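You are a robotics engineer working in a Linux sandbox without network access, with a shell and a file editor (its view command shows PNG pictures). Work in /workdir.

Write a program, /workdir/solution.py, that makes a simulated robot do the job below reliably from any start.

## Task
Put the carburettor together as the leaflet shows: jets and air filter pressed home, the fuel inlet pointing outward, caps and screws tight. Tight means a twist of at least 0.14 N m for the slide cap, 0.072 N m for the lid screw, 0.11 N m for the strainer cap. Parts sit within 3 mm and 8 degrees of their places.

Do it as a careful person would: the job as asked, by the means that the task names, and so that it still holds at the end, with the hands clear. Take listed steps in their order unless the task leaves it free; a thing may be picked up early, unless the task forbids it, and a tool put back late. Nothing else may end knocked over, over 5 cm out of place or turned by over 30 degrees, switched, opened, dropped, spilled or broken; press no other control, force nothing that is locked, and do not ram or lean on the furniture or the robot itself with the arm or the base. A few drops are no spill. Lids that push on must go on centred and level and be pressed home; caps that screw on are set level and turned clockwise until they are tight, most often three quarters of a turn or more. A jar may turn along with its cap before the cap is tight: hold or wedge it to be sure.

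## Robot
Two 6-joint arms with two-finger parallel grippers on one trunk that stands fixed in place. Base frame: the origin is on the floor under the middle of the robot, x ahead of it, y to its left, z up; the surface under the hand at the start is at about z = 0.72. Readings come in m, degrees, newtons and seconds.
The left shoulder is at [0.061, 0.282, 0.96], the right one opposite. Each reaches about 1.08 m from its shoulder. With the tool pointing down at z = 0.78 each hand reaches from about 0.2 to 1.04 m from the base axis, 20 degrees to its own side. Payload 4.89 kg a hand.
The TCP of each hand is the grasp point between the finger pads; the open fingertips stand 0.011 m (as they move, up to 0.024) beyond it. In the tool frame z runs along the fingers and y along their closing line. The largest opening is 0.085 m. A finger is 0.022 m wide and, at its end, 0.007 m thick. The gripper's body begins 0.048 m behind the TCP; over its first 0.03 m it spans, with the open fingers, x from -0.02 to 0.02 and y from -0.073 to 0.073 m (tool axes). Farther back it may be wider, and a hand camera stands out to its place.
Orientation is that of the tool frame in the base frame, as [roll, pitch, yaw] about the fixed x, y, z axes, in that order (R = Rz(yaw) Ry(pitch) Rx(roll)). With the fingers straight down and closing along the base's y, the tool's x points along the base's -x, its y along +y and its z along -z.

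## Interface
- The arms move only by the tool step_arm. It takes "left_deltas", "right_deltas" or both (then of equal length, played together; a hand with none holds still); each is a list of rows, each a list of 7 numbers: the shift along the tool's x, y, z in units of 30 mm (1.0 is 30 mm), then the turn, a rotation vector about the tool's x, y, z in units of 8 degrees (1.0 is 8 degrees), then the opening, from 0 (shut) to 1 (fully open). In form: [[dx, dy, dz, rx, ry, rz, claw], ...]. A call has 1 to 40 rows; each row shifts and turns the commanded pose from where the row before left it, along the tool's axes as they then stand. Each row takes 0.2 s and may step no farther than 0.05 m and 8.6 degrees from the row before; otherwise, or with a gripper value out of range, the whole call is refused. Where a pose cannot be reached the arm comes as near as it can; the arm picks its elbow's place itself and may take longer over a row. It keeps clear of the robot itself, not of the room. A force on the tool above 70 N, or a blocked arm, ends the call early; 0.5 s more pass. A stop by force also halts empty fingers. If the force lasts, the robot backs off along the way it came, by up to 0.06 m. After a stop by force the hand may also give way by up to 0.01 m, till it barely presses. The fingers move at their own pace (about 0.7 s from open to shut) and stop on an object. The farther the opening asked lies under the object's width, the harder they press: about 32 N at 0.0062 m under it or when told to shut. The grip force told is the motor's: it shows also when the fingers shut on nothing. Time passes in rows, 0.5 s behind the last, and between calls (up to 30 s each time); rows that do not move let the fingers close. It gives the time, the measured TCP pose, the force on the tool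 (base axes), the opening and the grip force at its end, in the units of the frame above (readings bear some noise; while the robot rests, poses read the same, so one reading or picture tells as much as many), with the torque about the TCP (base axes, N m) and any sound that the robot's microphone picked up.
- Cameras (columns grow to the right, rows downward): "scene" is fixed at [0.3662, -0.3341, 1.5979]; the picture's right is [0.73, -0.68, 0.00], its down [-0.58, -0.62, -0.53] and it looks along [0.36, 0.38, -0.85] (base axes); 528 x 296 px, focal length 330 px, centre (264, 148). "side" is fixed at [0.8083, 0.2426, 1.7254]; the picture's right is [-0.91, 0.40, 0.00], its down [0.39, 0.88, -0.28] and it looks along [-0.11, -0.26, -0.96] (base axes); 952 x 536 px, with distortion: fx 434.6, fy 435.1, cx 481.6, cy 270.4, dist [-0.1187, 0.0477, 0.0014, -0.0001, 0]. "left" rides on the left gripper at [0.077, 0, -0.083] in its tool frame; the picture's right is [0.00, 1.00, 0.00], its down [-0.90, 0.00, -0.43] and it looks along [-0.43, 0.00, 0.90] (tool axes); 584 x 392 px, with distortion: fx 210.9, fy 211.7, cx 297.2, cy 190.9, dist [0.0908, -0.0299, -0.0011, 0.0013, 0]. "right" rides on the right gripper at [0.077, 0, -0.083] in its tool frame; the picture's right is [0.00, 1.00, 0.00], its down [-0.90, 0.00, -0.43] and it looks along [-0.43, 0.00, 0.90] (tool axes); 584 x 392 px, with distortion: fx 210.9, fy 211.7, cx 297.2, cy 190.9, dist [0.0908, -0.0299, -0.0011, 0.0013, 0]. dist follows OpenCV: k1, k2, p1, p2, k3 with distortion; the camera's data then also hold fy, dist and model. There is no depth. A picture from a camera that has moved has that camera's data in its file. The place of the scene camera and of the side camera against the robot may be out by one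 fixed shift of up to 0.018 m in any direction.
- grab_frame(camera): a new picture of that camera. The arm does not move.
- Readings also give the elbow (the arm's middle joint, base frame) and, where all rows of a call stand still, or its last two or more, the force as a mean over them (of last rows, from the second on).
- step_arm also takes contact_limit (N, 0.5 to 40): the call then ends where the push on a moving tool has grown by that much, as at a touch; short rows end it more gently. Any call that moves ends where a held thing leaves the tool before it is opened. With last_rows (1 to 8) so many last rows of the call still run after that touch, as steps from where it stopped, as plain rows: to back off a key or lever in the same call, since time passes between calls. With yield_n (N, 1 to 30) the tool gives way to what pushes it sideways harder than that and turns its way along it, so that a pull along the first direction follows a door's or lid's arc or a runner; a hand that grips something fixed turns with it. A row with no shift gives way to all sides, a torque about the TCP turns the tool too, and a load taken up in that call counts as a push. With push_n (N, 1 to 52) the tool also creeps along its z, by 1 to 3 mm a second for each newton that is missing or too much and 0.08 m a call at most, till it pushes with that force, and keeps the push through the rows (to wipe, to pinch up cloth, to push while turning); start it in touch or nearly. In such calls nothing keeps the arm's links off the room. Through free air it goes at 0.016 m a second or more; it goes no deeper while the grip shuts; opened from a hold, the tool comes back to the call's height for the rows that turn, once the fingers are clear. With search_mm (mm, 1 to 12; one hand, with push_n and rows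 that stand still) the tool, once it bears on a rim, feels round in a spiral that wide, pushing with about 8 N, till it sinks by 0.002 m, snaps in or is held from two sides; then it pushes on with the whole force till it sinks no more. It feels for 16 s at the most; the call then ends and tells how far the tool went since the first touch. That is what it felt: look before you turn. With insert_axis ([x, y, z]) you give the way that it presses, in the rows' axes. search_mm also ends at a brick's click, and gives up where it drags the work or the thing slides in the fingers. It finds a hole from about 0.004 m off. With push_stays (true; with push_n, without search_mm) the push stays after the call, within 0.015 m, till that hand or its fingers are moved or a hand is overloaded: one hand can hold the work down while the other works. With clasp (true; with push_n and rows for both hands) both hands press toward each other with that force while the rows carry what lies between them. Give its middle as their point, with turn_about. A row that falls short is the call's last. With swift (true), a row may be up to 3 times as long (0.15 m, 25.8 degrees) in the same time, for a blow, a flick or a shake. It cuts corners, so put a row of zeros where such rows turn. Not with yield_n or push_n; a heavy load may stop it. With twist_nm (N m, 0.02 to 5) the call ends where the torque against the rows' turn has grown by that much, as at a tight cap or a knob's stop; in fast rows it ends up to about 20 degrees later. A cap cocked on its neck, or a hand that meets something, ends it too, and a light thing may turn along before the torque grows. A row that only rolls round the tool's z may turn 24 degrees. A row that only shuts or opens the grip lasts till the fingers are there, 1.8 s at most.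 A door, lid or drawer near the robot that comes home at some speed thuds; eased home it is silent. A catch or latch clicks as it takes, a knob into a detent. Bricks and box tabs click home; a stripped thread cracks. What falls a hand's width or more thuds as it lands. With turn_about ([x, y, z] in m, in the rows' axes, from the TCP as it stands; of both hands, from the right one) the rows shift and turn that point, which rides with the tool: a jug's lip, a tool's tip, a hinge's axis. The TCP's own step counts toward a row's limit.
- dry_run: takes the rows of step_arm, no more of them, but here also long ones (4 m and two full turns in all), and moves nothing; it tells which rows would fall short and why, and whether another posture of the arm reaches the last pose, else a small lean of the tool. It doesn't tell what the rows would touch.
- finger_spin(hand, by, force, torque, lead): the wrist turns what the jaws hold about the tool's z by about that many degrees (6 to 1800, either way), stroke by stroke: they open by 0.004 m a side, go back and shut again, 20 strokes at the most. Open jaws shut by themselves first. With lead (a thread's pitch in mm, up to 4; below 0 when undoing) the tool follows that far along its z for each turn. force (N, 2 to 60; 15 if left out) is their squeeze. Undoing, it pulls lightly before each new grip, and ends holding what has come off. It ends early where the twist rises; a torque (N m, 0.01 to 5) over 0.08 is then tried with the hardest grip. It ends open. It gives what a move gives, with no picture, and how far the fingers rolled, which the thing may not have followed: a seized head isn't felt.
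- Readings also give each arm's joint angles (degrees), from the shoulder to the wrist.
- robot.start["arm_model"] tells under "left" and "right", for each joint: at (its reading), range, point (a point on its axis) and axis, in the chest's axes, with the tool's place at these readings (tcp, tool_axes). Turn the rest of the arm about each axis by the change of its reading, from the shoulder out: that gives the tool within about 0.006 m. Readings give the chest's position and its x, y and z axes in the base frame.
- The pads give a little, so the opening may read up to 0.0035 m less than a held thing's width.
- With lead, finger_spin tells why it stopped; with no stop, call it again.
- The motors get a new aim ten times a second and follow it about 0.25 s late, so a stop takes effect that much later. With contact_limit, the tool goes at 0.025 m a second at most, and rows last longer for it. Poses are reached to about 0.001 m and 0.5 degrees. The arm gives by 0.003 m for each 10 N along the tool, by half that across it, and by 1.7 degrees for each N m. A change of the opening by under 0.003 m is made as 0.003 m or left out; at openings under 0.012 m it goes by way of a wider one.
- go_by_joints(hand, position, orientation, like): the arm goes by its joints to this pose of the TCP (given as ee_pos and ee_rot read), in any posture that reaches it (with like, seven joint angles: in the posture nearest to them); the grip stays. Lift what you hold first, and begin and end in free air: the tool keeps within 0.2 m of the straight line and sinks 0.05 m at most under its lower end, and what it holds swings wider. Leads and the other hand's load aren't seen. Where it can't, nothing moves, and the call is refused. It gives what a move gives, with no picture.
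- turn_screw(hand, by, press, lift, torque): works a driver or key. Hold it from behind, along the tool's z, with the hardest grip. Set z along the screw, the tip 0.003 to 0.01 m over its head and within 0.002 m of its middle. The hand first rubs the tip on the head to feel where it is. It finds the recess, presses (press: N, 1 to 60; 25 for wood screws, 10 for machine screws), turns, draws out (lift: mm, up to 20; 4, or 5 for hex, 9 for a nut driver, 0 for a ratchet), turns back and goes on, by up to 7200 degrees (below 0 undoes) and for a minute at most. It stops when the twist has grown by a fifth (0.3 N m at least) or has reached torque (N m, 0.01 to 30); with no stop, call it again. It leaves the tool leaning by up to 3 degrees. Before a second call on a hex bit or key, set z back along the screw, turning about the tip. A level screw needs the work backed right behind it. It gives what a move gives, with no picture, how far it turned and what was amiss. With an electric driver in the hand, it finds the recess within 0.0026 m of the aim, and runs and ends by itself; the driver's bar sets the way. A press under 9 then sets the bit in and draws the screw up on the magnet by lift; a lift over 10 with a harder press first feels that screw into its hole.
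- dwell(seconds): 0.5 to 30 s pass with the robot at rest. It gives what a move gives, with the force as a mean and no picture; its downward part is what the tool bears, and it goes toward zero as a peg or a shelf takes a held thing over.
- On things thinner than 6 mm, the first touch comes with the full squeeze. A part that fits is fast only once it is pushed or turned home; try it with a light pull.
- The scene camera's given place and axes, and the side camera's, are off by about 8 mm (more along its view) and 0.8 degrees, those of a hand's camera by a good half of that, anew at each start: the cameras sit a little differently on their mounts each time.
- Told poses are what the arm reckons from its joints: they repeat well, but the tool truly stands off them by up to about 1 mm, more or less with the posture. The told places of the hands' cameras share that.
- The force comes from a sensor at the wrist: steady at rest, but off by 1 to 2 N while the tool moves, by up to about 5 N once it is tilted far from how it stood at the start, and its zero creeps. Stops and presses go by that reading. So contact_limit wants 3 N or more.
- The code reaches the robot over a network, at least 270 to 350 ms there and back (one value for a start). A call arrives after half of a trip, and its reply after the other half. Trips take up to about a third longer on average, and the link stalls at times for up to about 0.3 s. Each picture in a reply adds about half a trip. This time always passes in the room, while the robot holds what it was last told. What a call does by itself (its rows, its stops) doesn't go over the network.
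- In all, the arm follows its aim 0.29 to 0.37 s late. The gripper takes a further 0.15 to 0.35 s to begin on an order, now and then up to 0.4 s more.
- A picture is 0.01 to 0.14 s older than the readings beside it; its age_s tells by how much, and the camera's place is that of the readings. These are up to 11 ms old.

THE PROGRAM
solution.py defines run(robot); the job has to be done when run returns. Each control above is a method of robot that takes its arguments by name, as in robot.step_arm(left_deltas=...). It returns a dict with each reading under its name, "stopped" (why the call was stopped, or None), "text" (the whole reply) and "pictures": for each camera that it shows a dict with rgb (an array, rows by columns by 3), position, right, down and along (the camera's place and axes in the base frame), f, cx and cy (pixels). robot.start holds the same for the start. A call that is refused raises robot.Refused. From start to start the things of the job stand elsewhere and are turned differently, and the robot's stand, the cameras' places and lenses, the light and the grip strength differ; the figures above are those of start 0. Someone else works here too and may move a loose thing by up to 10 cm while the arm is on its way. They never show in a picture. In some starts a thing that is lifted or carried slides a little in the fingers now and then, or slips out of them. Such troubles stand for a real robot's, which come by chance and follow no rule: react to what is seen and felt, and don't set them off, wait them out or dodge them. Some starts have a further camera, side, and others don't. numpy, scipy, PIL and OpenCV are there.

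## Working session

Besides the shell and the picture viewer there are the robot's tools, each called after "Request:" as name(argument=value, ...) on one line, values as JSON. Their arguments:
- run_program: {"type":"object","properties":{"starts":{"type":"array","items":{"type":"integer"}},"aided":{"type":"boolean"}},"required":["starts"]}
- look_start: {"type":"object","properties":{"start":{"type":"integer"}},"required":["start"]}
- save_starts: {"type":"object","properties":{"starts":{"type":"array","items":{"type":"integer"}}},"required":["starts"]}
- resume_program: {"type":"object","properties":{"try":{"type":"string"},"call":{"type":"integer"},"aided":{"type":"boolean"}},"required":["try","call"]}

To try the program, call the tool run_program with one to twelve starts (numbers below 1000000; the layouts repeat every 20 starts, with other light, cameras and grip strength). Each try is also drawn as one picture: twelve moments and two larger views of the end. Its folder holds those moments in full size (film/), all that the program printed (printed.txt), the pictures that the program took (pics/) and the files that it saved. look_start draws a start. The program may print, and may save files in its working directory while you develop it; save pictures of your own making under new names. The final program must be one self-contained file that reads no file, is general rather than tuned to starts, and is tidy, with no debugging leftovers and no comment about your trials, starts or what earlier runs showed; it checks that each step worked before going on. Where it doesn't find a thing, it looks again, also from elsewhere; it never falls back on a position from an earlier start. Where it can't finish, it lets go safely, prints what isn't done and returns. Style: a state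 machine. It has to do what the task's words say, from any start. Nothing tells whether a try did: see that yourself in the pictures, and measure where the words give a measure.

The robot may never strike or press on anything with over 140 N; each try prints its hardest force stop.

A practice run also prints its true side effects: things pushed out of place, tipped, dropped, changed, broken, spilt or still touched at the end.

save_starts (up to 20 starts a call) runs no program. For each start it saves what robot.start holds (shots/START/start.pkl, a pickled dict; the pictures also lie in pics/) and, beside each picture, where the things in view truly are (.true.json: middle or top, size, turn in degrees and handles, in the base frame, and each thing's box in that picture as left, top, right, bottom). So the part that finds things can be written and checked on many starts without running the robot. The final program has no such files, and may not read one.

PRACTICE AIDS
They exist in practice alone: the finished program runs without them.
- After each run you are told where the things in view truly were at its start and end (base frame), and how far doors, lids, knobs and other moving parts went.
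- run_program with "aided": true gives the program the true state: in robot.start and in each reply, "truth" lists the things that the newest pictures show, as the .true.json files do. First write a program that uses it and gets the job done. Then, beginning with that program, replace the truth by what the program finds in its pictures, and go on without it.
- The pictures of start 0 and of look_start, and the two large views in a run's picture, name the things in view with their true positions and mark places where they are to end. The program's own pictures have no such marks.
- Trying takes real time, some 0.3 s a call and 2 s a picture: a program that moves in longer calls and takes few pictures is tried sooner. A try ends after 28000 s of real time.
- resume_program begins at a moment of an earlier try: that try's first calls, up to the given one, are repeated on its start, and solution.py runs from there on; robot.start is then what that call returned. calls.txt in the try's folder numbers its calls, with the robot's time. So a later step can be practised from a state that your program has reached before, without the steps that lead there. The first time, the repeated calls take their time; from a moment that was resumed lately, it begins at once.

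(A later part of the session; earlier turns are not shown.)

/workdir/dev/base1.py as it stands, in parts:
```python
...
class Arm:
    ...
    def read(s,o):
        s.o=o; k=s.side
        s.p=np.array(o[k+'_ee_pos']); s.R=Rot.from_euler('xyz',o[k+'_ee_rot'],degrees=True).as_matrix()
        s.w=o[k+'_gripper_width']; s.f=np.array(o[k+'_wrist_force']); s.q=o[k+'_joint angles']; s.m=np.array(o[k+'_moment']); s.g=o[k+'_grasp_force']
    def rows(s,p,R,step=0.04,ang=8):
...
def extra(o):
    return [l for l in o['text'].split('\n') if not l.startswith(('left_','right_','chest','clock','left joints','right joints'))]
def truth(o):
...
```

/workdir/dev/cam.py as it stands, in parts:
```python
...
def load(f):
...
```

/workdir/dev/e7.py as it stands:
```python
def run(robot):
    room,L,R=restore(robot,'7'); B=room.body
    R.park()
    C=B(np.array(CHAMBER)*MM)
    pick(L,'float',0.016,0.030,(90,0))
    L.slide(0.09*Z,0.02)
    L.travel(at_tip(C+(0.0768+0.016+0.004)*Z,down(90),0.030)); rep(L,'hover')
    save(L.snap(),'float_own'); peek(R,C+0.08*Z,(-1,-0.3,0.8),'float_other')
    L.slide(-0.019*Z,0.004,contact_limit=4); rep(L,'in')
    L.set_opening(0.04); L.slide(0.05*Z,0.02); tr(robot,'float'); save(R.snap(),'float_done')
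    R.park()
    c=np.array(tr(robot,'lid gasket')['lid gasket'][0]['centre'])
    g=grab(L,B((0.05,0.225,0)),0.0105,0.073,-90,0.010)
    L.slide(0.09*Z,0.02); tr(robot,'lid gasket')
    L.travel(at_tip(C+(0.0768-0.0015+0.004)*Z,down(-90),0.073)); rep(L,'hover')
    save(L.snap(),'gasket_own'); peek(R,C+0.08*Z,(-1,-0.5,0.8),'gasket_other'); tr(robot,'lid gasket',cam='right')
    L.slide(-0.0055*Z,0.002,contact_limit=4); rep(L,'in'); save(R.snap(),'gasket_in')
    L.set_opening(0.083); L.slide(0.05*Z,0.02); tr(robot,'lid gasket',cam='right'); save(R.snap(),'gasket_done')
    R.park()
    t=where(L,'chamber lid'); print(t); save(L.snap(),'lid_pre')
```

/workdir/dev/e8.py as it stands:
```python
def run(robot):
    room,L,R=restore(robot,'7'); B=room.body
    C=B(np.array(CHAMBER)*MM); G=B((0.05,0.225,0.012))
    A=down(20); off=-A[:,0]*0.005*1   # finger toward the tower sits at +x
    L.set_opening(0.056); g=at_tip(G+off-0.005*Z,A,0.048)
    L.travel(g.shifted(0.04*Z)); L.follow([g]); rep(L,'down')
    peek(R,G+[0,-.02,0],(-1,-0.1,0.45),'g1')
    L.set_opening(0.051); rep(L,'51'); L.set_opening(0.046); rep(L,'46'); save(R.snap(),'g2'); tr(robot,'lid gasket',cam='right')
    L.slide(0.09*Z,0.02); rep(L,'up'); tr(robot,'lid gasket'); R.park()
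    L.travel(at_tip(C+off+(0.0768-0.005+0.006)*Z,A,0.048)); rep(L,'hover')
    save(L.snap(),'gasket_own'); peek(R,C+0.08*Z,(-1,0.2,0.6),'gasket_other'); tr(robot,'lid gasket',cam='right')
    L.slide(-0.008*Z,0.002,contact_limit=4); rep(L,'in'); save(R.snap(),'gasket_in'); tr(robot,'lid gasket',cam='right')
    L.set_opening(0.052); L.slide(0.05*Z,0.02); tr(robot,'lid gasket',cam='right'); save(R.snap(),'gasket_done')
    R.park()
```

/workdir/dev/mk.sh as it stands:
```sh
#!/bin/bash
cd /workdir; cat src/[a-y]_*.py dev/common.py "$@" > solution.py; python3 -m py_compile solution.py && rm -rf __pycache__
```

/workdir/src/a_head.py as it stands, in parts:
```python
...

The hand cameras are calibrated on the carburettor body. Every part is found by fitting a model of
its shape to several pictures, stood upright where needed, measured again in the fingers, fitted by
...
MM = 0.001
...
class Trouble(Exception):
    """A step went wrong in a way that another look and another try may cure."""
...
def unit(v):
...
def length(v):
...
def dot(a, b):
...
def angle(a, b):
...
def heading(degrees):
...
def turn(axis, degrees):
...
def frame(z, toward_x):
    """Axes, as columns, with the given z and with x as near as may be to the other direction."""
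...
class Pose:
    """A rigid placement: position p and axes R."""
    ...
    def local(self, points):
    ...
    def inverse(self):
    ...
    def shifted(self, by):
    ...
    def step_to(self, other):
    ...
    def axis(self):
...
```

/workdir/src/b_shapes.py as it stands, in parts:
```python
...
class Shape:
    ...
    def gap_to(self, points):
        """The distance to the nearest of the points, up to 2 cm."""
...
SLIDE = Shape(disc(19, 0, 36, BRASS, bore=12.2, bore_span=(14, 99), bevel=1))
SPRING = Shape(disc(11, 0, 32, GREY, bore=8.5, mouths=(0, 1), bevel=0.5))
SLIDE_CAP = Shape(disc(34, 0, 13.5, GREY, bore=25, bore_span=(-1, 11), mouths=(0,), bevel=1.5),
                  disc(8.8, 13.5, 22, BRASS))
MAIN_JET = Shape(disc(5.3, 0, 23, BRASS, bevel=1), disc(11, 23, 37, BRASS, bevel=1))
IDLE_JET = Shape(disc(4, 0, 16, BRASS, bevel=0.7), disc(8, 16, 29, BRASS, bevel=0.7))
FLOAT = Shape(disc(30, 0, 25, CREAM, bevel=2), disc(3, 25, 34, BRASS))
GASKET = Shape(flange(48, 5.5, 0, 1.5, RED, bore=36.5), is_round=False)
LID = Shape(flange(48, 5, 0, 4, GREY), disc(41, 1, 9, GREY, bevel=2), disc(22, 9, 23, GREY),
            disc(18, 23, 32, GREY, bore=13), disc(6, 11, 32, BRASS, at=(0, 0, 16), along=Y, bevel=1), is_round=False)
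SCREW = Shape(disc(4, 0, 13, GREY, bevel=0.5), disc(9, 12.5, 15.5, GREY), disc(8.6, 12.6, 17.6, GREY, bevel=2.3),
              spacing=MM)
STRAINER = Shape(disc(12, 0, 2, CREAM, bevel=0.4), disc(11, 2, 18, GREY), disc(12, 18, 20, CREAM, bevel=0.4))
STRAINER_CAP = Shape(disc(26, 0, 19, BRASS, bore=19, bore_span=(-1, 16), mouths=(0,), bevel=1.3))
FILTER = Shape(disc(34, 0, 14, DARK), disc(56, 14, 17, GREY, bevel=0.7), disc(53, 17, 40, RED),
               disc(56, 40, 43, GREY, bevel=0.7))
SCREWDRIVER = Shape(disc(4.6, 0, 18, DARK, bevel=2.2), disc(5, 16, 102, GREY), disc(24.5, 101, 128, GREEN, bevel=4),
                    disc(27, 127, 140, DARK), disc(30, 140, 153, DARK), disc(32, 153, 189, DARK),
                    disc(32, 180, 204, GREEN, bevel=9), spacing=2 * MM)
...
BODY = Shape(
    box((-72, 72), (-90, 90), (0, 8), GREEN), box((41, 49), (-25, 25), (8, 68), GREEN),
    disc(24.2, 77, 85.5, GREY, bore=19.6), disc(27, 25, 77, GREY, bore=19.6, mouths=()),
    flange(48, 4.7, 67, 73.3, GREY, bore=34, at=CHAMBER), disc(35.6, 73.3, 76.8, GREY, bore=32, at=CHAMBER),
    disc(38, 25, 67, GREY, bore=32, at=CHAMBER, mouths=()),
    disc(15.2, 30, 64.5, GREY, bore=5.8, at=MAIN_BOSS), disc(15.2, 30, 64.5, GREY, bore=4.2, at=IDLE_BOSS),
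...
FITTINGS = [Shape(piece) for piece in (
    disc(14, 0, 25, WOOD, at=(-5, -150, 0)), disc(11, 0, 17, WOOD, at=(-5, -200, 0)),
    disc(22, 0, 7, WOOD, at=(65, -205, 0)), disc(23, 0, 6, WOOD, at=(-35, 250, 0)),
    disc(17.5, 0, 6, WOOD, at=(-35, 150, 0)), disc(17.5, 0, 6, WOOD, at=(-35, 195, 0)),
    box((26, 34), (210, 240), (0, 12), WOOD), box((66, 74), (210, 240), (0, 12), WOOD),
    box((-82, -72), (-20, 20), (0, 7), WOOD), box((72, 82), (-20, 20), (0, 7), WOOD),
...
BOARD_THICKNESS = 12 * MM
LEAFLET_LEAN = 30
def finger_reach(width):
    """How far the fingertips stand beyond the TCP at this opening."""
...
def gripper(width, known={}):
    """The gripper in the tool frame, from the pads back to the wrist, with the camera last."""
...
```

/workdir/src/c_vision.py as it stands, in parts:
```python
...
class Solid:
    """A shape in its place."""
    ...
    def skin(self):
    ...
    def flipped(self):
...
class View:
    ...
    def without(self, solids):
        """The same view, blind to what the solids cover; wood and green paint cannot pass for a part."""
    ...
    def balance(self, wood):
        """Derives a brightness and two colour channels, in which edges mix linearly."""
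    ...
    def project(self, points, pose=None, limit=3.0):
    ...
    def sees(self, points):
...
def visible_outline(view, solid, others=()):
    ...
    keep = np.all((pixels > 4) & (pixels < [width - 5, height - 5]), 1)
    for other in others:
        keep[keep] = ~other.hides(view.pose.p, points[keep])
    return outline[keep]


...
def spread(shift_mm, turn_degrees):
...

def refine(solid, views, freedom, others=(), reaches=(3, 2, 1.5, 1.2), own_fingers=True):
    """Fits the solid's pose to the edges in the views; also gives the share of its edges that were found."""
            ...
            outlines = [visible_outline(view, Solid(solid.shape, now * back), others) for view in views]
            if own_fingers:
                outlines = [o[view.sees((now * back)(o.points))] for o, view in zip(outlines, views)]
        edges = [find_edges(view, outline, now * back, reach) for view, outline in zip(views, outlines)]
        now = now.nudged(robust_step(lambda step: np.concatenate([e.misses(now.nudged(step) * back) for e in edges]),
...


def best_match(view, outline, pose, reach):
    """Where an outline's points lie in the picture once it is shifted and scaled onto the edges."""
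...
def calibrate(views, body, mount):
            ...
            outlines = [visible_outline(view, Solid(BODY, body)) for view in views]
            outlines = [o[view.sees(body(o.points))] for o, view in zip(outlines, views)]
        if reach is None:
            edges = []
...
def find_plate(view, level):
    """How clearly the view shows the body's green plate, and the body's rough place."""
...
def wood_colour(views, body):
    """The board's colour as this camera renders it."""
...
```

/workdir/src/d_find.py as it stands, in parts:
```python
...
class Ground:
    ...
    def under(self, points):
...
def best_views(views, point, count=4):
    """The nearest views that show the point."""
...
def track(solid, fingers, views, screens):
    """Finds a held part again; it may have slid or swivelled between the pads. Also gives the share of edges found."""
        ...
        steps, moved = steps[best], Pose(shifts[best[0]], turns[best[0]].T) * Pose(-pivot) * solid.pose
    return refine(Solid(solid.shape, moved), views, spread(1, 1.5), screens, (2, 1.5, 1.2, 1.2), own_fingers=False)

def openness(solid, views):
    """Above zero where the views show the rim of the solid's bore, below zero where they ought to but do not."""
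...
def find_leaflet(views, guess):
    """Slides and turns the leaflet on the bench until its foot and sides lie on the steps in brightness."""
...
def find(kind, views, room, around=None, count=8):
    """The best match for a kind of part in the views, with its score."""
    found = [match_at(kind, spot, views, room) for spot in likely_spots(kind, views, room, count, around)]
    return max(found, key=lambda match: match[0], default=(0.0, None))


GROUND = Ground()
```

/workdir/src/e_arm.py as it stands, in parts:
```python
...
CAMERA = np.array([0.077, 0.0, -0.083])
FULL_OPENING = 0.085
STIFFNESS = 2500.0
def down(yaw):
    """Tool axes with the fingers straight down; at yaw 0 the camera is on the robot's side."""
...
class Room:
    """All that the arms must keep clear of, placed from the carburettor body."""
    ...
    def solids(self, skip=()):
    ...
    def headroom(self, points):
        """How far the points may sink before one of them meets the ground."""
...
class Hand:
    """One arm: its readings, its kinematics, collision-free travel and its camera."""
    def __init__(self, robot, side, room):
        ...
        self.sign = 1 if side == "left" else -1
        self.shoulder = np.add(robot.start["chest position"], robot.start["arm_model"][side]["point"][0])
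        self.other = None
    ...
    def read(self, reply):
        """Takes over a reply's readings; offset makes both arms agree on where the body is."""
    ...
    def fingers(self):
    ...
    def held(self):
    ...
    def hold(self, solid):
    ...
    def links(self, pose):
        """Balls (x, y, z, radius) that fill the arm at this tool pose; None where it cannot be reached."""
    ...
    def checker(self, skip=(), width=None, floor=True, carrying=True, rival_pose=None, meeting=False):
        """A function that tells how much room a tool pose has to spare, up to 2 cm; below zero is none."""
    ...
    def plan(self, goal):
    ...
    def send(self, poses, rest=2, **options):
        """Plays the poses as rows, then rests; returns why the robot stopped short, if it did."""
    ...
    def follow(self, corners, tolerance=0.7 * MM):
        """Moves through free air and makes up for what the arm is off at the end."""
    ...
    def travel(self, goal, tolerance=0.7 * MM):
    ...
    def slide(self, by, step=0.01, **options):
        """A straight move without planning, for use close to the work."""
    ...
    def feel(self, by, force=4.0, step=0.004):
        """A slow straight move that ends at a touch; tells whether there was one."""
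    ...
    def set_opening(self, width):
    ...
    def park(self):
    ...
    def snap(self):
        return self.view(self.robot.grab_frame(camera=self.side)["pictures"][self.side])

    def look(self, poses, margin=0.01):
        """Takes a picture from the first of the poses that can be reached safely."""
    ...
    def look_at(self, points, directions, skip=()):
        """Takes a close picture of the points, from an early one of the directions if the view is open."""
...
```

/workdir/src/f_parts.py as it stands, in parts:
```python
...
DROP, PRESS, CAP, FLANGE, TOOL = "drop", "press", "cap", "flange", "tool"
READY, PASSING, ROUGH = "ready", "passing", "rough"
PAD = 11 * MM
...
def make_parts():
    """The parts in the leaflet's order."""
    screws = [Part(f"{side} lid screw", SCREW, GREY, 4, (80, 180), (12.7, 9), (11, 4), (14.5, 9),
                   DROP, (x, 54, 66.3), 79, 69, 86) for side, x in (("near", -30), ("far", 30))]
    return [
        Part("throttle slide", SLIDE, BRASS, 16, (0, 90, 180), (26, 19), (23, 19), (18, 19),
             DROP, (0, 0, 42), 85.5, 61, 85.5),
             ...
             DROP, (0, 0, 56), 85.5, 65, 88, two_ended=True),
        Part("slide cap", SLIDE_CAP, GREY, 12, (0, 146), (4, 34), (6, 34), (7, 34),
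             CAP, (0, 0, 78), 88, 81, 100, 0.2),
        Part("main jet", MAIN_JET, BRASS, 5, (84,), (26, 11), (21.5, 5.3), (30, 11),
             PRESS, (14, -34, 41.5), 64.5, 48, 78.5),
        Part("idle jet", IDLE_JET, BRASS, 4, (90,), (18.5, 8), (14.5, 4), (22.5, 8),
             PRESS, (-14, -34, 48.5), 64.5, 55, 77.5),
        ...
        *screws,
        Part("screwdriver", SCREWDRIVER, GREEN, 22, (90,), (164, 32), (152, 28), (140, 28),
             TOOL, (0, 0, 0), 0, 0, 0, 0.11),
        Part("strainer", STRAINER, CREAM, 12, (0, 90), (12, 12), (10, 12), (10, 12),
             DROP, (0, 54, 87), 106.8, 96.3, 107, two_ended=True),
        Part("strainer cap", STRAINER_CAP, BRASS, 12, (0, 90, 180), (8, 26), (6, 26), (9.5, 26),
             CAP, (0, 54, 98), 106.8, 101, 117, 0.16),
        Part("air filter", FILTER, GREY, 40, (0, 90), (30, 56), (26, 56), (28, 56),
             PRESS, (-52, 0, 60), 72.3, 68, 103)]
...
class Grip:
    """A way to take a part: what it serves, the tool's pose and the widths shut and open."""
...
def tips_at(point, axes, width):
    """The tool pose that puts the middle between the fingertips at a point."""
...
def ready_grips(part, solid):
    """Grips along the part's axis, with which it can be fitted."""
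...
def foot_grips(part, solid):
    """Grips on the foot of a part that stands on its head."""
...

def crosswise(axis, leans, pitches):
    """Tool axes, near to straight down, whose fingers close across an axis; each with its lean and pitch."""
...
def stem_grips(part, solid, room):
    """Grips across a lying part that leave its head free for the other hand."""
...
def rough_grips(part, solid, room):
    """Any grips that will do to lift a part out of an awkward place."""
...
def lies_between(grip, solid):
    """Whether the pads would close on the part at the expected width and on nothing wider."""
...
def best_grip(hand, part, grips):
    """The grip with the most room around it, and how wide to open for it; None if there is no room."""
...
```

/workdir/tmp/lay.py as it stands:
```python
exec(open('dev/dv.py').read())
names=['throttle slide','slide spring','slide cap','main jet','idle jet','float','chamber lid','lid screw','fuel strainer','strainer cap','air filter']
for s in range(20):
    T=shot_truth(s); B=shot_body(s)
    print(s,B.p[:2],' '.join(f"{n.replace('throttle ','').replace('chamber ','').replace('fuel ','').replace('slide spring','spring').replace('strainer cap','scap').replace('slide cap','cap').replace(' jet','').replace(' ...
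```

```bash
cd /workdir && python3 - <<'E'
p='src/c_vision.py'; s=open(p).read()
s=s.replace('''    for other in others:
        keep[keep] = ~other''','''    for other in (view.fingers, *others):
        keep[keep] = ~other''')
s=s.replace(", reaches=(3, 2, 1.5, 1.2), own_fingers=True):",", reaches=(3, 2, 1.5, 1.2)):")
s=s.replace('''            if own_fingers:
                outlines = [o[view.sees((now * back)(o.points))] for o, view in zip(outlines, views)]
''','')
s=s.replace('''            outlines = [o[view.sees(body(o.points))] for o, view in zip(outlines, views)]
''','')
s=s.replace('''def best_match(''','''def register(view, body, screens):
    """Corrects the camera's place by where the picture shows the carburettor body."""
    apparent, share = refine(Solid(BODY, body), [view], spread(1, 0.1), screens, (2.5, 1.5))
    if share > 0.3:
        view.pose = body * apparent.pose.inverse() * view.pose
    return view


def best_match(''')
open(p,'w').write(s)
p='src/d_find.py'; s=open(p).read()
s=s.replace(", (2, 1.5, 1.2, 1.2), own_fingers=False)",", (2, 1.5, 1.2, 1.2))")
s=s.replace('''    return max(found, key=lambda match: match[0], default=(0.0, None))
''','''    score, solid = max(found, key=lambda match: match[0], default=(0.0, None))
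    if solid and kind.shape in (SLIDE, STRAINER_CAP):
        solid = max(solid, solid.flipped(), key=lambda way: openness(way, best_views(views, solid.middle)))
    if solid and kind.two_ended and solid.pose.axis[2] < 0:
        solid = solid.flipped()
    return score, solid
''')
open(p,'w').write(s)
p='src/f_parts.py'; s=open(p).read()
s=s.replace('''def crosswise(''','''def side_grips(part, solid):
    """Grips across the stem of a part that the other hand holds out."""
    height, width = part.stem
    for spin, flip in itertools.product(range(0, 360, 30), (1, -1)):
        axes = frame(solid.pose.R @ heading(spin), flip * solid.pose.axis)
        yield Grip(PASSING, tips_at(solid.pose((height - PAD) * Z) + axes[:, 2] * width / 3, axes, width), width)


def crosswise(''')
open(p,'w').write(s)
E
cat > src/g_skills.py <<'E'


# ----------------------------------------------------------------------------------------- skills

def slant(bearing, elevation):
    return np.cos(np.radians(elevation)) * heading(bearing) + np.sin(np.radians(elevation)) * Z


def bearing_of(v):
    return np.degrees(np.arctan2(v[1], v[0]))


def look_around(hand, solid, skip):
    """Close pictures of a spot from three sides."""
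    hand.set_opening(FULL_OPENING)
    points = solid.pose(solid.shape.feelers[:16])
    first = -1 if hand.roll(hand.aim) < 0 else 1
    views = [hand.look_at(points, [slant(180 + first * (roll + off), elevation)
                                   for off, elevation in ((0, 56), (25, 56), (-25, 56), (0, 70), (50, 66), (-50, 66))], skip)
             for roll in (105, 0, -105)]
    return [view for view in views if view]


def sharpen(solid, views, room, screens):
    """Refines a resting part's pose; on flat ground only its place and heading are in doubt."""
    flat = np.ptp(GROUND.under(room.body.local(solid.skin))) == 0
    freedom = np.r_[1.5 * MM, 1.5 * MM, 0.5 * MM, np.radians([0.2, 0.2, 4])] if flat else spread(1.5, 4)
    return refine(solid, views, freedom, screens, (3, 3, 2, 2, 1.5, 1.2))


def shut(hand, part, grip, solid):
    """Closes the fingers on the part and makes sure that they have it."""
    hand.set_opening(grip.width - 2.5 * MM if part.shape is GASKET else 0.0)
    hand.send([], 2)
    least = grip.width - (1.9 * MM if part.shape is GASKET else min(3.5 * MM, grip.width / 2))
    if not least < hand.width < grip.width + (5 if grip.purpose == ROUGH else 2.5) * MM:
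        found = hand.width
        hand.set_opening(grip.opening)
        hand.slide(-0.03 * hand.pose.axis)
        raise Trouble(f"the fingers shut to {found / MM:.1f} mm, not on the {part.name}")
    hand.load, hand.grip, part.holder = Solid(part.shape, grip.pose.inverse() * solid.pose), grip, hand


def let_go(hand, part, opening, back=0.03):
    """Opens the fingers and draws them off the part."""
    if part.holder is hand:
        part.solid, part.holder = hand.held, None
    hand.load = None
    hand.set_opening(opening)
    hand.slide(-back * hand.pose.axis)


def stand_off(grip, solid, gap):
    """The grip's pose, drawn back until the fingertips are so far from the part."""
    depth = finger_reach(grip.width) - grip.pose.local(solid.skin)[:, 2].min()
    return grip.pose.shifted(-(depth + gap) * grip.pose.axis)


def pick_up(hand, part, grip):
    room, solid = hand.room, part.solid
    hand.set_opening(grip.opening)
    hand.travel(stand_off(grip, solid, 0.012), 0.5 * MM)
    view = hand.snap()
    moved, share = refine(solid, [view], spread(1, 1), room.solids([part]))
    note("pre-grasp", share, length(moved.middle - solid.middle) / MM)
    way = grip.pose.p - hand.pose.p
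    overshoot = 2.5 * MM if grip.grounded else 0.0
    touched = hand.feel(grip.pose.axis * (dot(way, grip.pose.axis) + overshoot))
    short = dot(grip.pose.p - hand.pose.p, grip.pose.axis)
    note("approach", touched, short / MM)
    if touched and short > 2 * MM:
        hand.slide(-0.03 * hand.pose.axis)
        raise Trouble(f"the fingers met something over the {part.name}")
    if touched:
        hand.slide(-grip.pose.axis * (0.3 * MM + finger_reach(grip.width) - finger_reach(grip.opening)))
    shut(hand, part, grip, solid)
    if hand.slide(0.03 * Z):
        raise Trouble(f"the {part.name} did not come up")


def passing_room(giver, grip):
    """How much room the taker's fingers have beside the giver's."""
    taker = Solid(gripper(grip.opening), grip.pose)
    return min(a.shape.gap_to(a.pose.local(b.skin)) for a, b in ((taker, giver.fingers), (giver.fingers, taker)))


def passing_grips(giver, grips):
    """The grips that keep clear of the giver's fingers; those that close across the giver's cost least."""
    for grip in grips:
        grip.opening = grip.width + 9 * MM
        spare = passing_room(giver, grip)
        grip.cost = 2 * abs(dot(grip.pose.R[:, 1], giver.pose.R[:, 1])) - min(spare / MM, 2)
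        if spare > 0 and lies_between(grip, giver.held):
            yield grip


def meeting_pose(giver, grips):
    """A pose for the giver, with both hands near to straight down, at which the taker can come to the part."""
    taker, room, options = giver.other, giver.room, []
    for grip in sorted(grips, key=lambda grip: grip.cost)[:8]:
        relative = giver.pose.inverse() * grip.pose
        between = frame(Z - relative.axis, (0.6, 0.8, 0.1))
        for bearing, elevation, spin in itertools.product((0, 25, -25, 50, -50), (0, 15, -15, 35, -35), range(0, 360, 15)):
            axes = frame(slant(bearing - 90 * giver.sign, elevation), Z) @ turn(Z, spin) @ between.T
            lean = max(angle(axes[:, 2], -Z), angle(axes @ relative.axis, -Z))
            options.append((lean / 10 + abs(bearing) / 40 + grip.cost, axes, relative, grip))
    giver_spare = giver.checker()
    for _, axes, relative, grip in sorted(options, key=lambda option: option[0])[:1500]:
        for place in itertools.product((-0.14, -0.06), (-0.03,), (0.14, 0.2, 0.28)):
            pose = Pose(room.body(place), axes)
            takes = [pose * relative * Pose(-back * Z) for back in (0, 0.06)]
            if any(hand.links(p) is None or abs(hand.roll(p)) > 150 for hand, p in ((giver, pose), *zip([taker] * 2, takes))):
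                continue
            taker_spare = taker.checker(width=grip.opening, rival_pose=pose, meeting=True)
            if giver_spare(pose) > 0.015 and taker_spare(takes[0]) > 0 and taker_spare(takes[1]) > 0.015:
                return pose, pose * relative
    raise Trouble("the hands cannot meet")


def pass_on(giver, part, make_grips):
    """The other hand takes the part over, with one of the grips that make_grips offers."""
    taker = giver.other
    taker.park()
    pose, planned = meeting_pose(giver, list(passing_grips(giver, make_grips(part, giver.held))))
    giver.travel(pose)
    taker.set_opening(0.05)
    waiting = stand_off(Grip(READY, planned, part.top[1]), giver.held, 0.022)
    views = [taker.look([waiting * Pose(-back * Z, turn(Z, roll)) for back in (0, 0.02) for roll in rolls], 0.005)
             for rolls in ((80, -80, 55, -55), (0, 15, -15))]
    views = [view for view in views if view]
    seen, share = track(giver.held, giver.fingers, views, [giver.fingers])
    note("passing", len(views), share, giver.held.pose.step_to(seen.pose), views=views, solid=seen)
    if len(views) < 2 or share < 0.25:
        raise Trouble(f"the {part.name} does not show in the fingers")
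    giver.hold(seen)
    grips = [grip for grip in passing_grips(giver, make_grips(part, seen))
             if taker.checker(width=grip.opening, meeting=True)(grip.pose) > 0]
    if not grips:
        raise Trouble(f"the {part.name} has slid too far into the fingers")
    grip = min(grips, key=lambda grip: grip.cost + length(planned.step_to(grip.pose)[3:]) * 2)
    taker.set_opening(grip.opening)
    taker.follow([stand_off(grip, seen, 0.008)], 0.4 * MM)
    touched = taker.feel(grip.pose.axis * dot(grip.pose.p - taker.pose.p, grip.pose.axis))
    note("taker", touched, taker.pose.local(grip.pose.p) / MM)
    if touched and length(grip.pose.p - taker.pose.p) > 1.5 * MM:
        taker.slide(-0.03 * taker.pose.axis)
        raise Trouble("the hands met too soon")
    shut(taker, part, grip, seen)
    let_go(giver, part, giver.grip.width + 12 * MM, 0.05)
    giver.park()


def free_spots(room, part):
    """Places on the board with nothing near them, the handiest first."""
    spots = room.body(np.array(list(itertools.product(range(-100, 71, 10), range(-320, 321, 10), [0]))) * MM)
    cloud = room.cloud([part])[::7]
    spare = np.array([length((cloud - spot)[:, :2]).min() for spot in spots]) - part.shape.reach
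    spare[BODY.pieces[0].distance(room.body.local(spots) + 4 * MM * Z) < 0.02] = 0
    return spots[np.argsort(length(spots - part.holder.tips) / 15 - np.minimum(spare, 0.035))]


def set_down(hand, part, poses):
    """Lowers the part to the ground in the first of the tool poses that has room, and lets go."""
    spare = hand.checker(width=hand.width + 10 * MM, carrying=False)
    for pose in poses:
        lowest = hand.room.headroom(pose(np.vstack([hand.load.skin, gripper(hand.width).skin])))
        pose = pose.shifted((0.012 - lowest) * Z)
        if spare(pose) > 6 * MM and hand.plan(pose):
            hand.travel(pose)
            hand.feel(-0.016 * Z)
            let_go(hand, part, hand.width + 10 * MM, 0.04)
            return
    raise Trouble(f"there is no room to put the {part.name} down")


def over_seat(room, part, height, spin):
    """The part's pose on its seat's axis, with its foot at this height."""
    return room.body * Pose((*part.seat[:2], height), turn(Z, spin))


def fitting_spin(hand, part, load):
    """Of the ways round in which the part may go in, the one that leaves the hand most room; None if none does."""
    spare = hand.checker([part], hand.grip.width + 5 * MM if hand.load else part.top[1] + 5 * MM, carrying=False)
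    options = []
    for spin in range(0, 360, 15 if part.shape.is_round else 180 if part.two_ended else 360):
        pose = over_seat(hand.room, part, part.release + 4 * MM, spin) * load.inverse()
        room_left = min(spare(pose), spare(pose.shifted(0.03 * Z)))
        if room_left > 0.5 * MM:
            options.append((min(room_left / MM, 4) + dot(pose.R[:, 0], unit(hand.sign * Y - X)), spin))
    return max(options)[1] if options else None


def measure_held(hand, part):
    """Finds the held part against the body, with the hand's own camera and from the side with the other."""
    room, other = hand.room, hand.other
    foot = hand.held.skin[np.argsort(hand.held.skin[:, 2])[:150:10]]
    side = bearing_of(hand.pose.R[:, 1] * np.sign(dot(hand.pose.R[:, 1], other.sign * Y - 0.8 * X)))
    other.set_opening(FULL_OPENING)
    views = [hand.snap(), other.look_at(foot, [slant(side + off, elevation) for elevation in (28, 40)
                                               for off in (0, 20, -20, 40, -40, 180, 60, -60)])]
    screens = [hand.fingers, *(solid for solid in room.solids() if solid.shape not in FITTINGS)]
    views = [register(view, room.body, [hand.held] + [s for s in screens if s.shape is not BODY]) for view in views if view]
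    seen, share = track(hand.held, hand.fingers, views, screens)
    note("held", len(views), share, hand.held.pose.step_to(seen.pose), views=views, solid=seen)
    if share < 0.25:
        raise Trouble(f"the {part.name} does not show in the fingers")
    hand.hold(seen)


def fingers_over(hand, point, width, skip):
    """An upright tool pose with the fingertips at the point, turned to where there is most room."""
    spare = hand.checker(skip, width)
    poses = [tips_at(point, down(yaw), width) for yaw in range(0, 360, 15)]
    return max(poses, key=lambda pose: min(spare(pose.shifted(3 * MM * Z)) / MM, 3)
               - abs(hand.roll(pose) - hand.roll(hand.aim)) / 90)


def press_on(hand, part, start, force):
    """Presses on the part's top with the shut fingers; gives how much too high it still stands."""
    room = hand.room
    hand.set_opening(0.0)
    pose = fingers_over(hand, room.body((*part.seat[:2], part.crown)), 0.0, [part])
    hand.travel(pose.shifted((start - part.crown + 6 * MM) * Z))
    hand.feel((part.crown - start - 10 * MM) * Z)
    first = room.height(hand.tips) - part.crown
    if force > 4:
        hand.feel(-(max(first, 0) + force / STIFFNESS + 4 * MM) * Z, force - 4, 0.002)
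    excess = room.height(hand.tips) - part.crown
    note("press", first / MM, excess / MM, hand.force, hand.reply["text"][-200:])
    hand.slide(0.03 * Z)
    return excess
E
cat > dev/common.py <<'E'


import pickle,os,time,builtins,glob
def print(*a):
    with open("log.txt","a") as f: builtins.print(*a,file=f)
np.set_printoptions(precision=4,suppress=True,linewidth=190)
class Spy:
    """Counts calls and keeps the newest truth."""
    def __init__(s,robot,n=0): s.r=robot; s.n=n; s.start=robot.start; s.Refused=robot.Refused; s.truth={}; s.t0=time.time(); s.clock=0
    def __getattr__(s,name):
        f=getattr(s.r,name)
        def g(**k):
            s.n+=1; o=f(**k); s.last=o; s.clock=o.get('clock',s.clock)
            if name=='grab_frame' and 'truth' in o:
                T={}
                for t in o['truth']: T.setdefault(t['name'],[]).append(t)
                s.truth=T
            ex=[l for l in extra(o) if l.strip() and 'changed by as much as was asked' not in l]
            if ex and name!='grab_frame': print(f'      [{s.n} {name}]',' | '.join(l[:400] for l in ex))
            return o
        return g
SPY=None
def extra(o):
    return [l for l in o['text'].split('\n') if not l.startswith(('left_','right_','chest','clock','left joints','right joints'))]
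TRUE_NAMES={'spring':'slide spring','gasket':'lid gasket','lid':'chamber lid','near lid screw':'lid screw','far lid screw':'lid screw','screwdriver':'cross screwdriver','strainer':'fuel strainer'}
SHAPE_NAMES={SLIDE:'throttle slide',SPRING:'slide spring',SLIDE_CAP:'slide cap',MAIN_JET:'main jet',IDLE_JET:'idle jet',FLOAT:'float',GASKET:'lid gasket',LID:'chamber lid',SCREW:'lid screw',SCREWDRIVER:'cross screwdriver',STRAINER:'fuel strainer',STRAINER_CAP:'strainer cap',FILTER:'air filter'}
def crop(v,mid,half=0.025,size=200,solid=None,gamma=0.8):
    mid=np.array(mid); d=unit(mid-v.pose.p); ex=unit(np.cross(v.pose.R[:,1],d)); ey=np.cross(d,ex); res=2*half/size
    t=(np.arange(size)-size/2)*res; px=v.project(mid+t[None,:,None]*ex+t[:,None,None]*ey).astype(np.float32)
    im=cv2.remap(v.rgb,px,None,cv2.INTER_CUBIC)[:,:,::-1]; im=(255*(im/255.)**gamma).astype(np.uint8).copy()
    if solid is not None:
        o=visible_outline(v,solid); r=solid.pose(o.points)-v.pose.p; Q=v.pose.p+r*(dot(mid-v.pose.p,d)/dot(r,d))[:,None]-mid
        for x,y,k in zip(Q@ex/res+size/2,Q@ey/res+size/2,o.outer): cv2.circle(im,(int(round(x)),int(round(y))),0,(255,0,255) if k==0 else (0,255,0),-1)
    return im
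def fmt(x):
    if isinstance(x,np.ndarray) and x.shape==(6,): return f'{(x[:3]*1e3).round(1)}mm {np.degrees(x[3:]).round(1)}deg'
    if isinstance(x,np.ndarray): return str(x.round(2))
    if isinstance(x,(float,np.floating)): return f'{x:.2f}'
    return str(x)
def note(*a,views=None,solid=None):
    tail=''
    if solid is not None and SPY.truth.get(SHAPE_NAMES.get(solid.shape)):
        t=min(SPY.truth[SHAPE_NAMES[solid.shape]],key=lambda t:length(t['centre']-solid.middle))
        tail=f" | err {((solid.middle-t['centre'])*1e3).round(1)} tilt {angle(solid.pose.axis,Z):.0f}/{t['tilt']}"
    print(f'   {SPY.n}:',*map(fmt,a),tail)
    if views and solid is not None:
        name=f'n{SPY.n:04d}_{a[0]}'
        cv2.imwrite(name+'.png',np.hstack([crop(v,solid.middle,max(solid.shape.reach*1.4,0.018),220,solid) for v in views]))
        pickle.dump(dict(views=[pack(v) for v in views],shape=SHAPE_NAMES.get(solid.shape),pose=(solid.pose.p,solid.pose.R),job=freeze(JOB)),open(name+'.pkl','wb'))
def pack(view):
    return dict(png=cv2.imencode('.png',view.rgb)[1],told=(view.told.p,view.told.R),pose=(view.pose.p,view.pose.R),focal=view.focal,centre=view.centre,lens=view.lens,wood=view.wood,
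        tool=(view.fingers.pose.p,view.fingers.pose.R),width=view.width)
def pp(p): return None if p is None else (p.p,p.R)
def up(p): return None if p is None else Pose(*p)
def freeze(job):
    simple={k:v for k,v in job.__dict__.items() if isinstance(v,(int,float,str,bool,np.floating)) or v is None}
    return dict(n=SPY.n,model=SPY.start['arm_model'],body=pp(job.room.body),leaflet=pp(job.room.leaflet),simple=simple,part=job.part and job.part.name,rest=pp(job.resting_place),
        hands={h.side:dict(mount=pp(h.mount),wood=h.wood,offset=h.offset,aim=pp(h.aim),pose=pp(h.pose),width=h.width,opening=h.opening,load=h.load and pp(h.load.pose),grip=h.grip and (h.grip.purpose,pp(h.grip.pose),h.grip.width,h.grip.cost,h.grip.opening,h.grip.grounded)) for h in job.hands},
        parts={p.name:dict(pose=p.solid and pp(p.solid.pose),holder=p.holder and p.holder.side,done=p.done,seat=p.seat,entry=p.entry,release=p.release) for p in job.room.parts})
def thaw(job,d):
    job.room.body,job.room.leaflet=up(d['body']),up(d['leaflet']); job.__dict__.update(d['simple']); job.resting_place=up(d.get('rest'))
    H={h.side:h for h in job.hands}
    for p in job.room.parts:
        e=d['parts'][p.name]; p.solid=e['pose'] and Solid(p.shape,up(e['pose'])); p.holder=e['holder'] and H[e['holder']]; p.done=e['done']
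        if p.fit==TOOL: p.seat,p.entry,p.release=e['seat'],e['entry'],e['release']
        if p.name==d['part']: job.part=p
    for h in job.hands:
        e=d['hands'][h.side]; h.mount,h.wood,h.offset,h.opening=up(e['mount']),e['wood'],e['offset'],e['opening']
        h.read(SPY.start); h.aim=up(e['aim'])
        h.load=e['load'] and Solid(job.part.shape,up(e['load']))
        if e['grip']: g=e['grip']; h.grip=Grip(g[0],up(g[1]),*g[2:])
JOB=None
def begin(robot,resume=None):
    """resume: path of a checkpoint."""
    global SPY,JOB
    d=resume and pickle.load(open(resume,'rb'))
    if d: robot.start['arm_model']=d['model']
    SPY=Spy(robot,d['n'] if d else 0); JOB=Assembly(SPY)
    if d: thaw(JOB,d)
    return JOB,(getattr(JOB,d['state']) if d and 'state' in d else JOB.calibrate)
def play(job,state,until=None):
    step=job.step
    while state:
        name=state.__name__
        if until and until(job,name): break
        d=freeze(job); d['state']=name; pickle.dump(d,open(f'c{SPY.n:04d}.pkl','wb'))
        print(f'{SPY.n} {name} {job.part.name if job.part else ""}  t={SPY.clock:.0f} real={time.time()-SPY.t0:.0f}')
        state=step(state)
    d=freeze(job); d['state']=state.__name__ if state else None; pickle.dump(d,open(f'c{SPY.n:04d}.pkl','wb')); print('END',SPY.n,d['state'],f'real={time.time()-SPY.t0:.0f}')
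def tr(*names,cam='side'):
    SPY.grab_frame(camera=cam)
    for n in names:
        for t in SPY.truth.get(n,[]): print('   TRUE',n,((np.array(t['centre'])-JOB.room.body.p)*1e3).round(1),t['yaw'],t['tilt'],(np.array(t['foot_top_z'])*1e3-732).round())
def rep(h,tag=''):
    print('   ',tag,'tips',np.round(h.room.body.local(h.tips)*1e3,1),'roll',round(h.roll(h.pose)),'F',h.force,'M',h.moment,'w',h.width,h.reply[h.side+'_grasp_force'])
E
cat > src/h_machine.py <<'E'


# ------------------------------------------------------------------------------- the state machine

CALIBRATION_VIEWS = [(0, 11, 0.14), (0, -35, 0.16), (45, -35, 0.16), (90, -35, 0.16), (90, 11, 0.14),
                     (45, 11, 0.14), (-45, 11, 0.14), (-90, 11, 0.14), (-90, -15, 0.15), (-45, -30, 0.16)]
SEARCH_ORDER = [SCREWDRIVER, FILTER, LID, GASKET, SLIDE_CAP, FLOAT, STRAINER_CAP, SLIDE, MAIN_JET, SPRING, STRAINER,
                IDLE_JET, SCREW]
MOST_SETBACKS = 8


class Assembly:
    """Each state is a method that does its work and returns the next state."""

    def __init__(self, robot):
        self.robot, self.room = robot, Room(make_parts())
        self.hands = right, left = Hand(robot, "right", self.room), Hand(robot, "left", self.room)
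        right.other, left.other = left, right
        self.part = self.resting_place = None
        self.setbacks, self.spin = 0, 0

    def step(self, state):
        try:
            return state()
        except (Trouble, self.robot.Refused) as trouble:
            print(f"{state.__name__}: {trouble}")
            self.setbacks += 1
            return self.recover

    def by_nearness(self, point):
        return sorted(self.hands, key=lambda hand: -hand.sign * self.room.body.local(point)[1] + (hand.sign > 0) * 0.02)

    def calibrate(self):
        """Finds the body, and with it how each camera sits on its hand."""
        room = self.room
        level = 0.72 + BOARD_THICKNESS
        _, room.body = max((find_plate(hand.view(self.robot.start["pictures"][hand.side]), level) for hand in self.hands),
                           key=lambda found: found[0])
        room.leaflet = room.body * Pose((0.14, 0.047, -BOARD_THICKNESS), turn(Y, LEAFLET_LEAN))
        for hand in self.hands:
            hand.other.park()
            views = []
            for yaw, tilt, distance in CALIBRATION_VIEWS:
                axes = turn(Z, -hand.sign * yaw) @ turn(Y, tilt) @ down(0)
                views.append(hand.look([Pose(room.body(0.075 * Z) - axes @ (distance * unit((-0.2, 0, 1)) + CAMERA), axes)]))
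            views = [view for view in views if view]
            hand.wood = wood_colour(views, room.body)
            for view in views:
                view.balance(hand.wood)
            hand.mount, body, share = calibrate(views, room.body, hand.mount)
            note("calibrated", len(views), share, body.p, Pose().step_to(hand.mount))
            if hand is self.hands[0]:
                room.body = body
            else:
                hand.offset = room.body.p - body.p
                hand.aim = hand.aim.shifted(hand.offset)
                hand.read(hand.reply)
        return self.survey

    def survey(self):
        """Looks over the whole board and finds every part that is still loose, the large ones first."""
        room, views = self.room, []
        for hand in reversed(self.hands):
            hand.other.park()
            hand.set_opening(FULL_OPENING)
            for k, y in enumerate(np.arange(0.03, 0.5, 0.065)):
                ways = [turn(Z, -hand.sign * yaw) @ turn(Y, tilt) @ down(0)
                        for yaw, tilt in ((90, 8), (90, 0), (60, 0), (90, -10), (45, -15))]
                views.append(hand.look(Pose(room.body((0.07 if k % 2 else -0.09, hand.sign * (y - back), 0.2)) - axes @ CAMERA, axes)
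                                       for back in (0, 0.03, 0.06, 0.1) for axes in ways))
        views = [view for view in views if view]
        room.leaflet = find_leaflet(views, room.body * Pose((0.16, 0.047, -BOARD_THICKNESS), turn(Y, LEAFLET_LEAN)))
        loose = [part for part in room.parts if not part.done]
        views = [view.without(room.solids(loose)) for view in views]
        for part in sorted(loose, key=lambda part: SEARCH_ORDER.index(part.shape)):
            score, part.solid = find(part, views, room)
            note("survey", part.name, score, room.body.local(part.solid.middle) / MM, solid=part.solid)
            views = [view.without([part.solid]) for view in views]
        return self.choose

    def choose(self):
        """Turns to the next part of the leaflet."""
        part = next((part for part in self.room.parts if not part.done), None)
        if part is not self.part:
            self.part, self.setbacks = part, 0
        return self.locate if part else self.finish

    def locate(self):
        """Looks closely where the part was last seen, and follows it if it lies elsewhere now."""
        room, part = self.room, self.part
        for _ in range(3):
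            hand = self.by_nearness(part.solid.middle)[0]
            hand.other.park()
            views = look_around(hand, part.solid, [part])
            screens = room.solids([part])
            masked = [view.without(screens) for view in views]
            score, solid = find(part, masked, room, (part.solid.middle, 0.015 + part.shape.reach / 2), 2)
            if score < 0.2:
                score, solid = find(part, masked, room, (part.solid.middle, 0.14))
            if score < 0.2:
                note("locate failed", score, views=views, solid=solid)
                return self.survey
            shift = length(solid.middle - part.solid.middle)
            part.solid, share = sharpen(solid, views, room, screens)
            note("locate", len(views), score, share, shift / MM, views=views, solid=part.solid)
            if shift < 0.03:
                return self.pick
        raise Trouble(f"the {part.name} does not stay in its place")

    def pick(self):
        """Takes the part ready to fit if it stands, to pass it on if it lies, or else anyhow."""
        room, part, solid = self.room, self.part, self.part.solid
        tilt = angle(solid.pose.axis, Z)
        for rough, hand in itertools.product((False, True), self.by_nearness(solid.middle)):
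            if rough:
                grips = rough_grips(part, solid, room)
            elif tilt < 35:
                grips = [grip for grip in ready_grips(part, solid) if part.shape.is_round
                         or fitting_spin(hand, part, grip.pose.inverse() * solid.pose) is not None]
            else:
                grips = foot_grips(part, solid) if tilt > 140 else stem_grips(part, solid, room)
            hand.other.park()
            grip = best_grip(hand, part, grips)
            if grip:
                note("grip", hand.side, grip.purpose, grip.opening / MM, grip.cost, angle(grip.pose.axis, -Z), grip.grounded)
                pick_up(hand, part, grip)
                if part.fit == TOOL:
                    self.resting_place = solid.pose
                return self.carry
        raise Trouble(f"there is no room to take the {part.name}")

    def carry(self):
        return {READY: self.align, PASSING: self.hand_over, ROUGH: self.set_aside}[self.part.holder.grip.purpose]

    def set_aside(self):
        """Puts the part down in the open, to be taken anew."""
        hand = self.part.holder
        poses = (Pose(spot - axes @ hand.load.middle, axes) for spot in free_spots(self.room, self.part)[:12]
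                 for axes in (turn(Z, yaw) @ hand.pose.R for yaw in (0, 45, -45, 90, -90, 180)))
        set_down(hand, self.part, poses)
        return self.locate

    def hand_over(self):
        pass_on(self.part.holder, self.part, ready_grips)
        return self.align

    def hover(self, gap):
        """The tool pose that holds the part so far over its seat's mouth."""
        return over_seat(self.room, self.part, self.part.entry + gap, self.spin) * self.part.holder.load.pose.inverse()

    def align(self):
        """Brings the part over its seat and measures how it sits in the fingers."""
        part, hand = self.part, self.part.holder
        hand.other.park()
        self.spin = fitting_spin(hand, part, hand.load.pose)
        if self.spin is None:
            raise Trouble(f"there is no room to fit the {part.name} with this grip")
        hand.travel(self.hover(0.018))
        if hand.feel(-0.012 * Z):
            hand.slide(0.006 * Z)
        measure_held(hand, part)
        hand.other.park()
        return self.insert

    def insert(self):
        """Lowers the part into its seat by feel."""
        part, hand = self.part, self.part.holder
        hand.follow([self.hover(2 * MM)], 0.25 * MM)
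        note("hover", hand.pose.step_to(self.hover(2 * MM)))
        touched = hand.feel((part.release - self.room.height(hand.held.pose.p) - MM) * Z)
        note("lowered", touched, self.room.body.local(hand.held.pose.p) / MM, hand.force)
        return None

    def recover(self):
        return None

    def finish(self):
        return None
E
cat > dev/e9.py <<'E'
def run(robot):
    d=pickle.load(open('/workdir/tmp/state_7.pkl','rb')); robot.start['arm_model']=d['model']
    job,_=begin(robot); SPY.n=308; room=job.room; room.body=B=Pose(*d['body'])
    for h in job.hands:
        m,h.wood,h.offset=d['hands'][h.side]; h.mount=Pose(*m); h.read(robot.start); h.aim=h.pose; h.opening=min(h.width,FULL_OPENING)
    room.leaflet=B*Pose((0.1445,0.047,-0.012),turn(Y,30))
    for p in room.parts:
        if p.name in ('throttle slide','spring','slide cap','float','gasket'): p.done=True; p.solid=Solid(p.shape,B*Pose(p.seat))
    play(job,job.survey)
E
dev/mk.sh dev/e9.py
```

```text
(no output)
```

Request:
resume_program(try="017_start7", call=308, aided=true)

```text
start 7: the program ran to its end; ended at 852 s after 76 calls; force stops 0; side effects: cb main jet is still touched; picture: runs/018_start7/film.png
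truly, at the start (base frame, m): throttle slide middle [0.751, -0.034, 0.75], turned 150.0 degrees; slide spring middle [0.739, 0.048, 0.748], turned -102.0 degrees; float middle [0.669, 0.238, 0.749], turned -136.0 degrees; lid gasket middle [0.69, 0.325, 0.745], turned -90.0 degrees; chamber lid middle [0.612, 0.466, 0.748], turned 121.0 degrees; fuel strainer middle [0.721, 0.405, 0.742], turned 147.0 degrees; slide cap middle [0.726, -0.185, 0.743], turned 61.0 degrees; main jet middle [0.619, -0.086, 0.737], turned -62.0 degrees; idle jet middle [0.752, -0.104, 0.736], turned 23.0 degrees; air filter middle [0.64, -0.213, 0.753], turned -15.0 degrees; lid screw middle [0.701, 0.451, 0.735], turned 104.0 degrees; lid screw middle [0.697, 0.473, 0.735], turned 51.0 degrees; strainer cap middle [0.56, 0.25, 0.741], turned -24.0 degrees; carburettor body middle [0.64, 0.1, 0.775], turned -90.0 degrees; carburettor board middle [0.625, 0.1, 0.739], turned -90.0 degrees; leaflet middle [0.881, 0.147, 0.853], turned -90.0 degrees
truly, at the end (base frame, m): float middle [0.64, 0.154, 0.789], turned -47.0 degrees; lid gasket middle [0.64, 0.154, 0.807], turned -89.0 degrees; chamber lid middle [0.612, 0.466, 0.748], turned 121.0 degrees; fuel strainer middle [0.721, 0.405, 0.742], turned 147.0 degrees; slide cap middle [0.64, 0.1, 0.821], turned 64.0 degrees; main jet middle [0.591, -0.151, 0.767], turned -68.0 degrees; idle jet middle [0.752, -0.104, 0.736], turned 23.0 degrees; air filter middle [0.64, -0.213, 0.753], turned -15.0 degrees; lid screw middle [0.701, 0.451, 0.735], turned 104.0 degrees; lid screw middle [0.697, 0.473, 0.735], turned 51.0 degrees; strainer cap middle [0.56, 0.25, 0.741], turned -24.0 degrees; cross screwdriver middle [0.53, -0.135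, 0.747], turned -90.0 degrees; carburettor board middle [0.625, 0.1, 0.739], turned -90.0 degrees; carburettor body middle [0.64, 0.1, 0.775], turned -90.0 degrees; leaflet middle [0.881, 0.147, 0.853], turned -90.0 degrees
```

```bash
cd /workdir/runs/018_start7 && cat log.txt printed.txt; ls
```

```text
308 survey   t=0 real=0
   344: survey screwdriver 0.17 [-111.41 -234.98   12.72]  | err [-0.7  0.  -2.7] tilt 87/0
   344: survey air filter 0.38 [  -0.98 -313.09   21.5 ]  | err [0.  0.3 0.1] tilt 0/0
   344: survey lid 0.45 [-26.88 366.14  16.23]  | err [-0.3  0.4 -0.2] tilt 0/0
   344: survey strainer cap 0.47 [-78.94 150.48   9.5 ]  | err [0.4 0.6 0.1] tilt 0/0
   344: survey main jet 0.31 [ -22.09 -185.81    5.  ]  | err [-0.5  0.5 -0.4] tilt 84/84
   344: survey strainer 0.22 [132.41 154.29  -3.35]  | err [  50.8 -149.9  -13.8] tilt 73/0
   344: survey idle jet 0.25 [ 110.26 -203.51    3.86]  | err [-1.1  1.3 -0.6] tilt 90/90
   344: survey near lid screw 0.28 [ 57.57 372.84   3.68]  | err [-0.9  0.4  0.2] tilt 80/80
   344: survey far lid screw 0.26 [ 62.47 351.2    3.72]  | err [0.1 0.8 0.3] tilt 80/80
344 choose   t=722 real=53
344 locate main jet  t=722 real=53
   350: locate 3 0.36 0.00 0.31  | err [-0.3  0.7 -0.4] tilt 84/84
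350 pick main jet  t=767 real=64
   351: grip right rough 49.00 2.05 0.00 True 
   357: pre-grasp 0.00 0.00 
   358: approach True -2.02 
362 carry main jet  t=797 real=75
362 set_aside main jet  t=797 real=75
368 locate main jet  t=812 real=81
   375: locate 3 0.37 0.00 0.55  | err [-0.7  0.3 -0.4] tilt 84/84
375 pick main jet  t=833 real=89
   375: grip right passing 10.30 0.82 7.96 True 
   379: pre-grasp 0.00 0.00 
   380: approach True -1.19 
384 carry main jet  t=852 real=99
384 hand_over main jet  t=852 real=99
hand_over: the hands cannot meet
384 recover main jet  t=852 real=117
END 384 None real=117
c0308.pkl
c0344.pkl
c0350.pkl
c0362.pkl
c0368.pkl
c0375.pkl
c0384.pkl
calls.txt
film
film.png
log.txt
n0350_locate.pkl
n0350_locate.png
n0375_locate.pkl
n0375_locate.png
pics
printed.txt
solution.py
```

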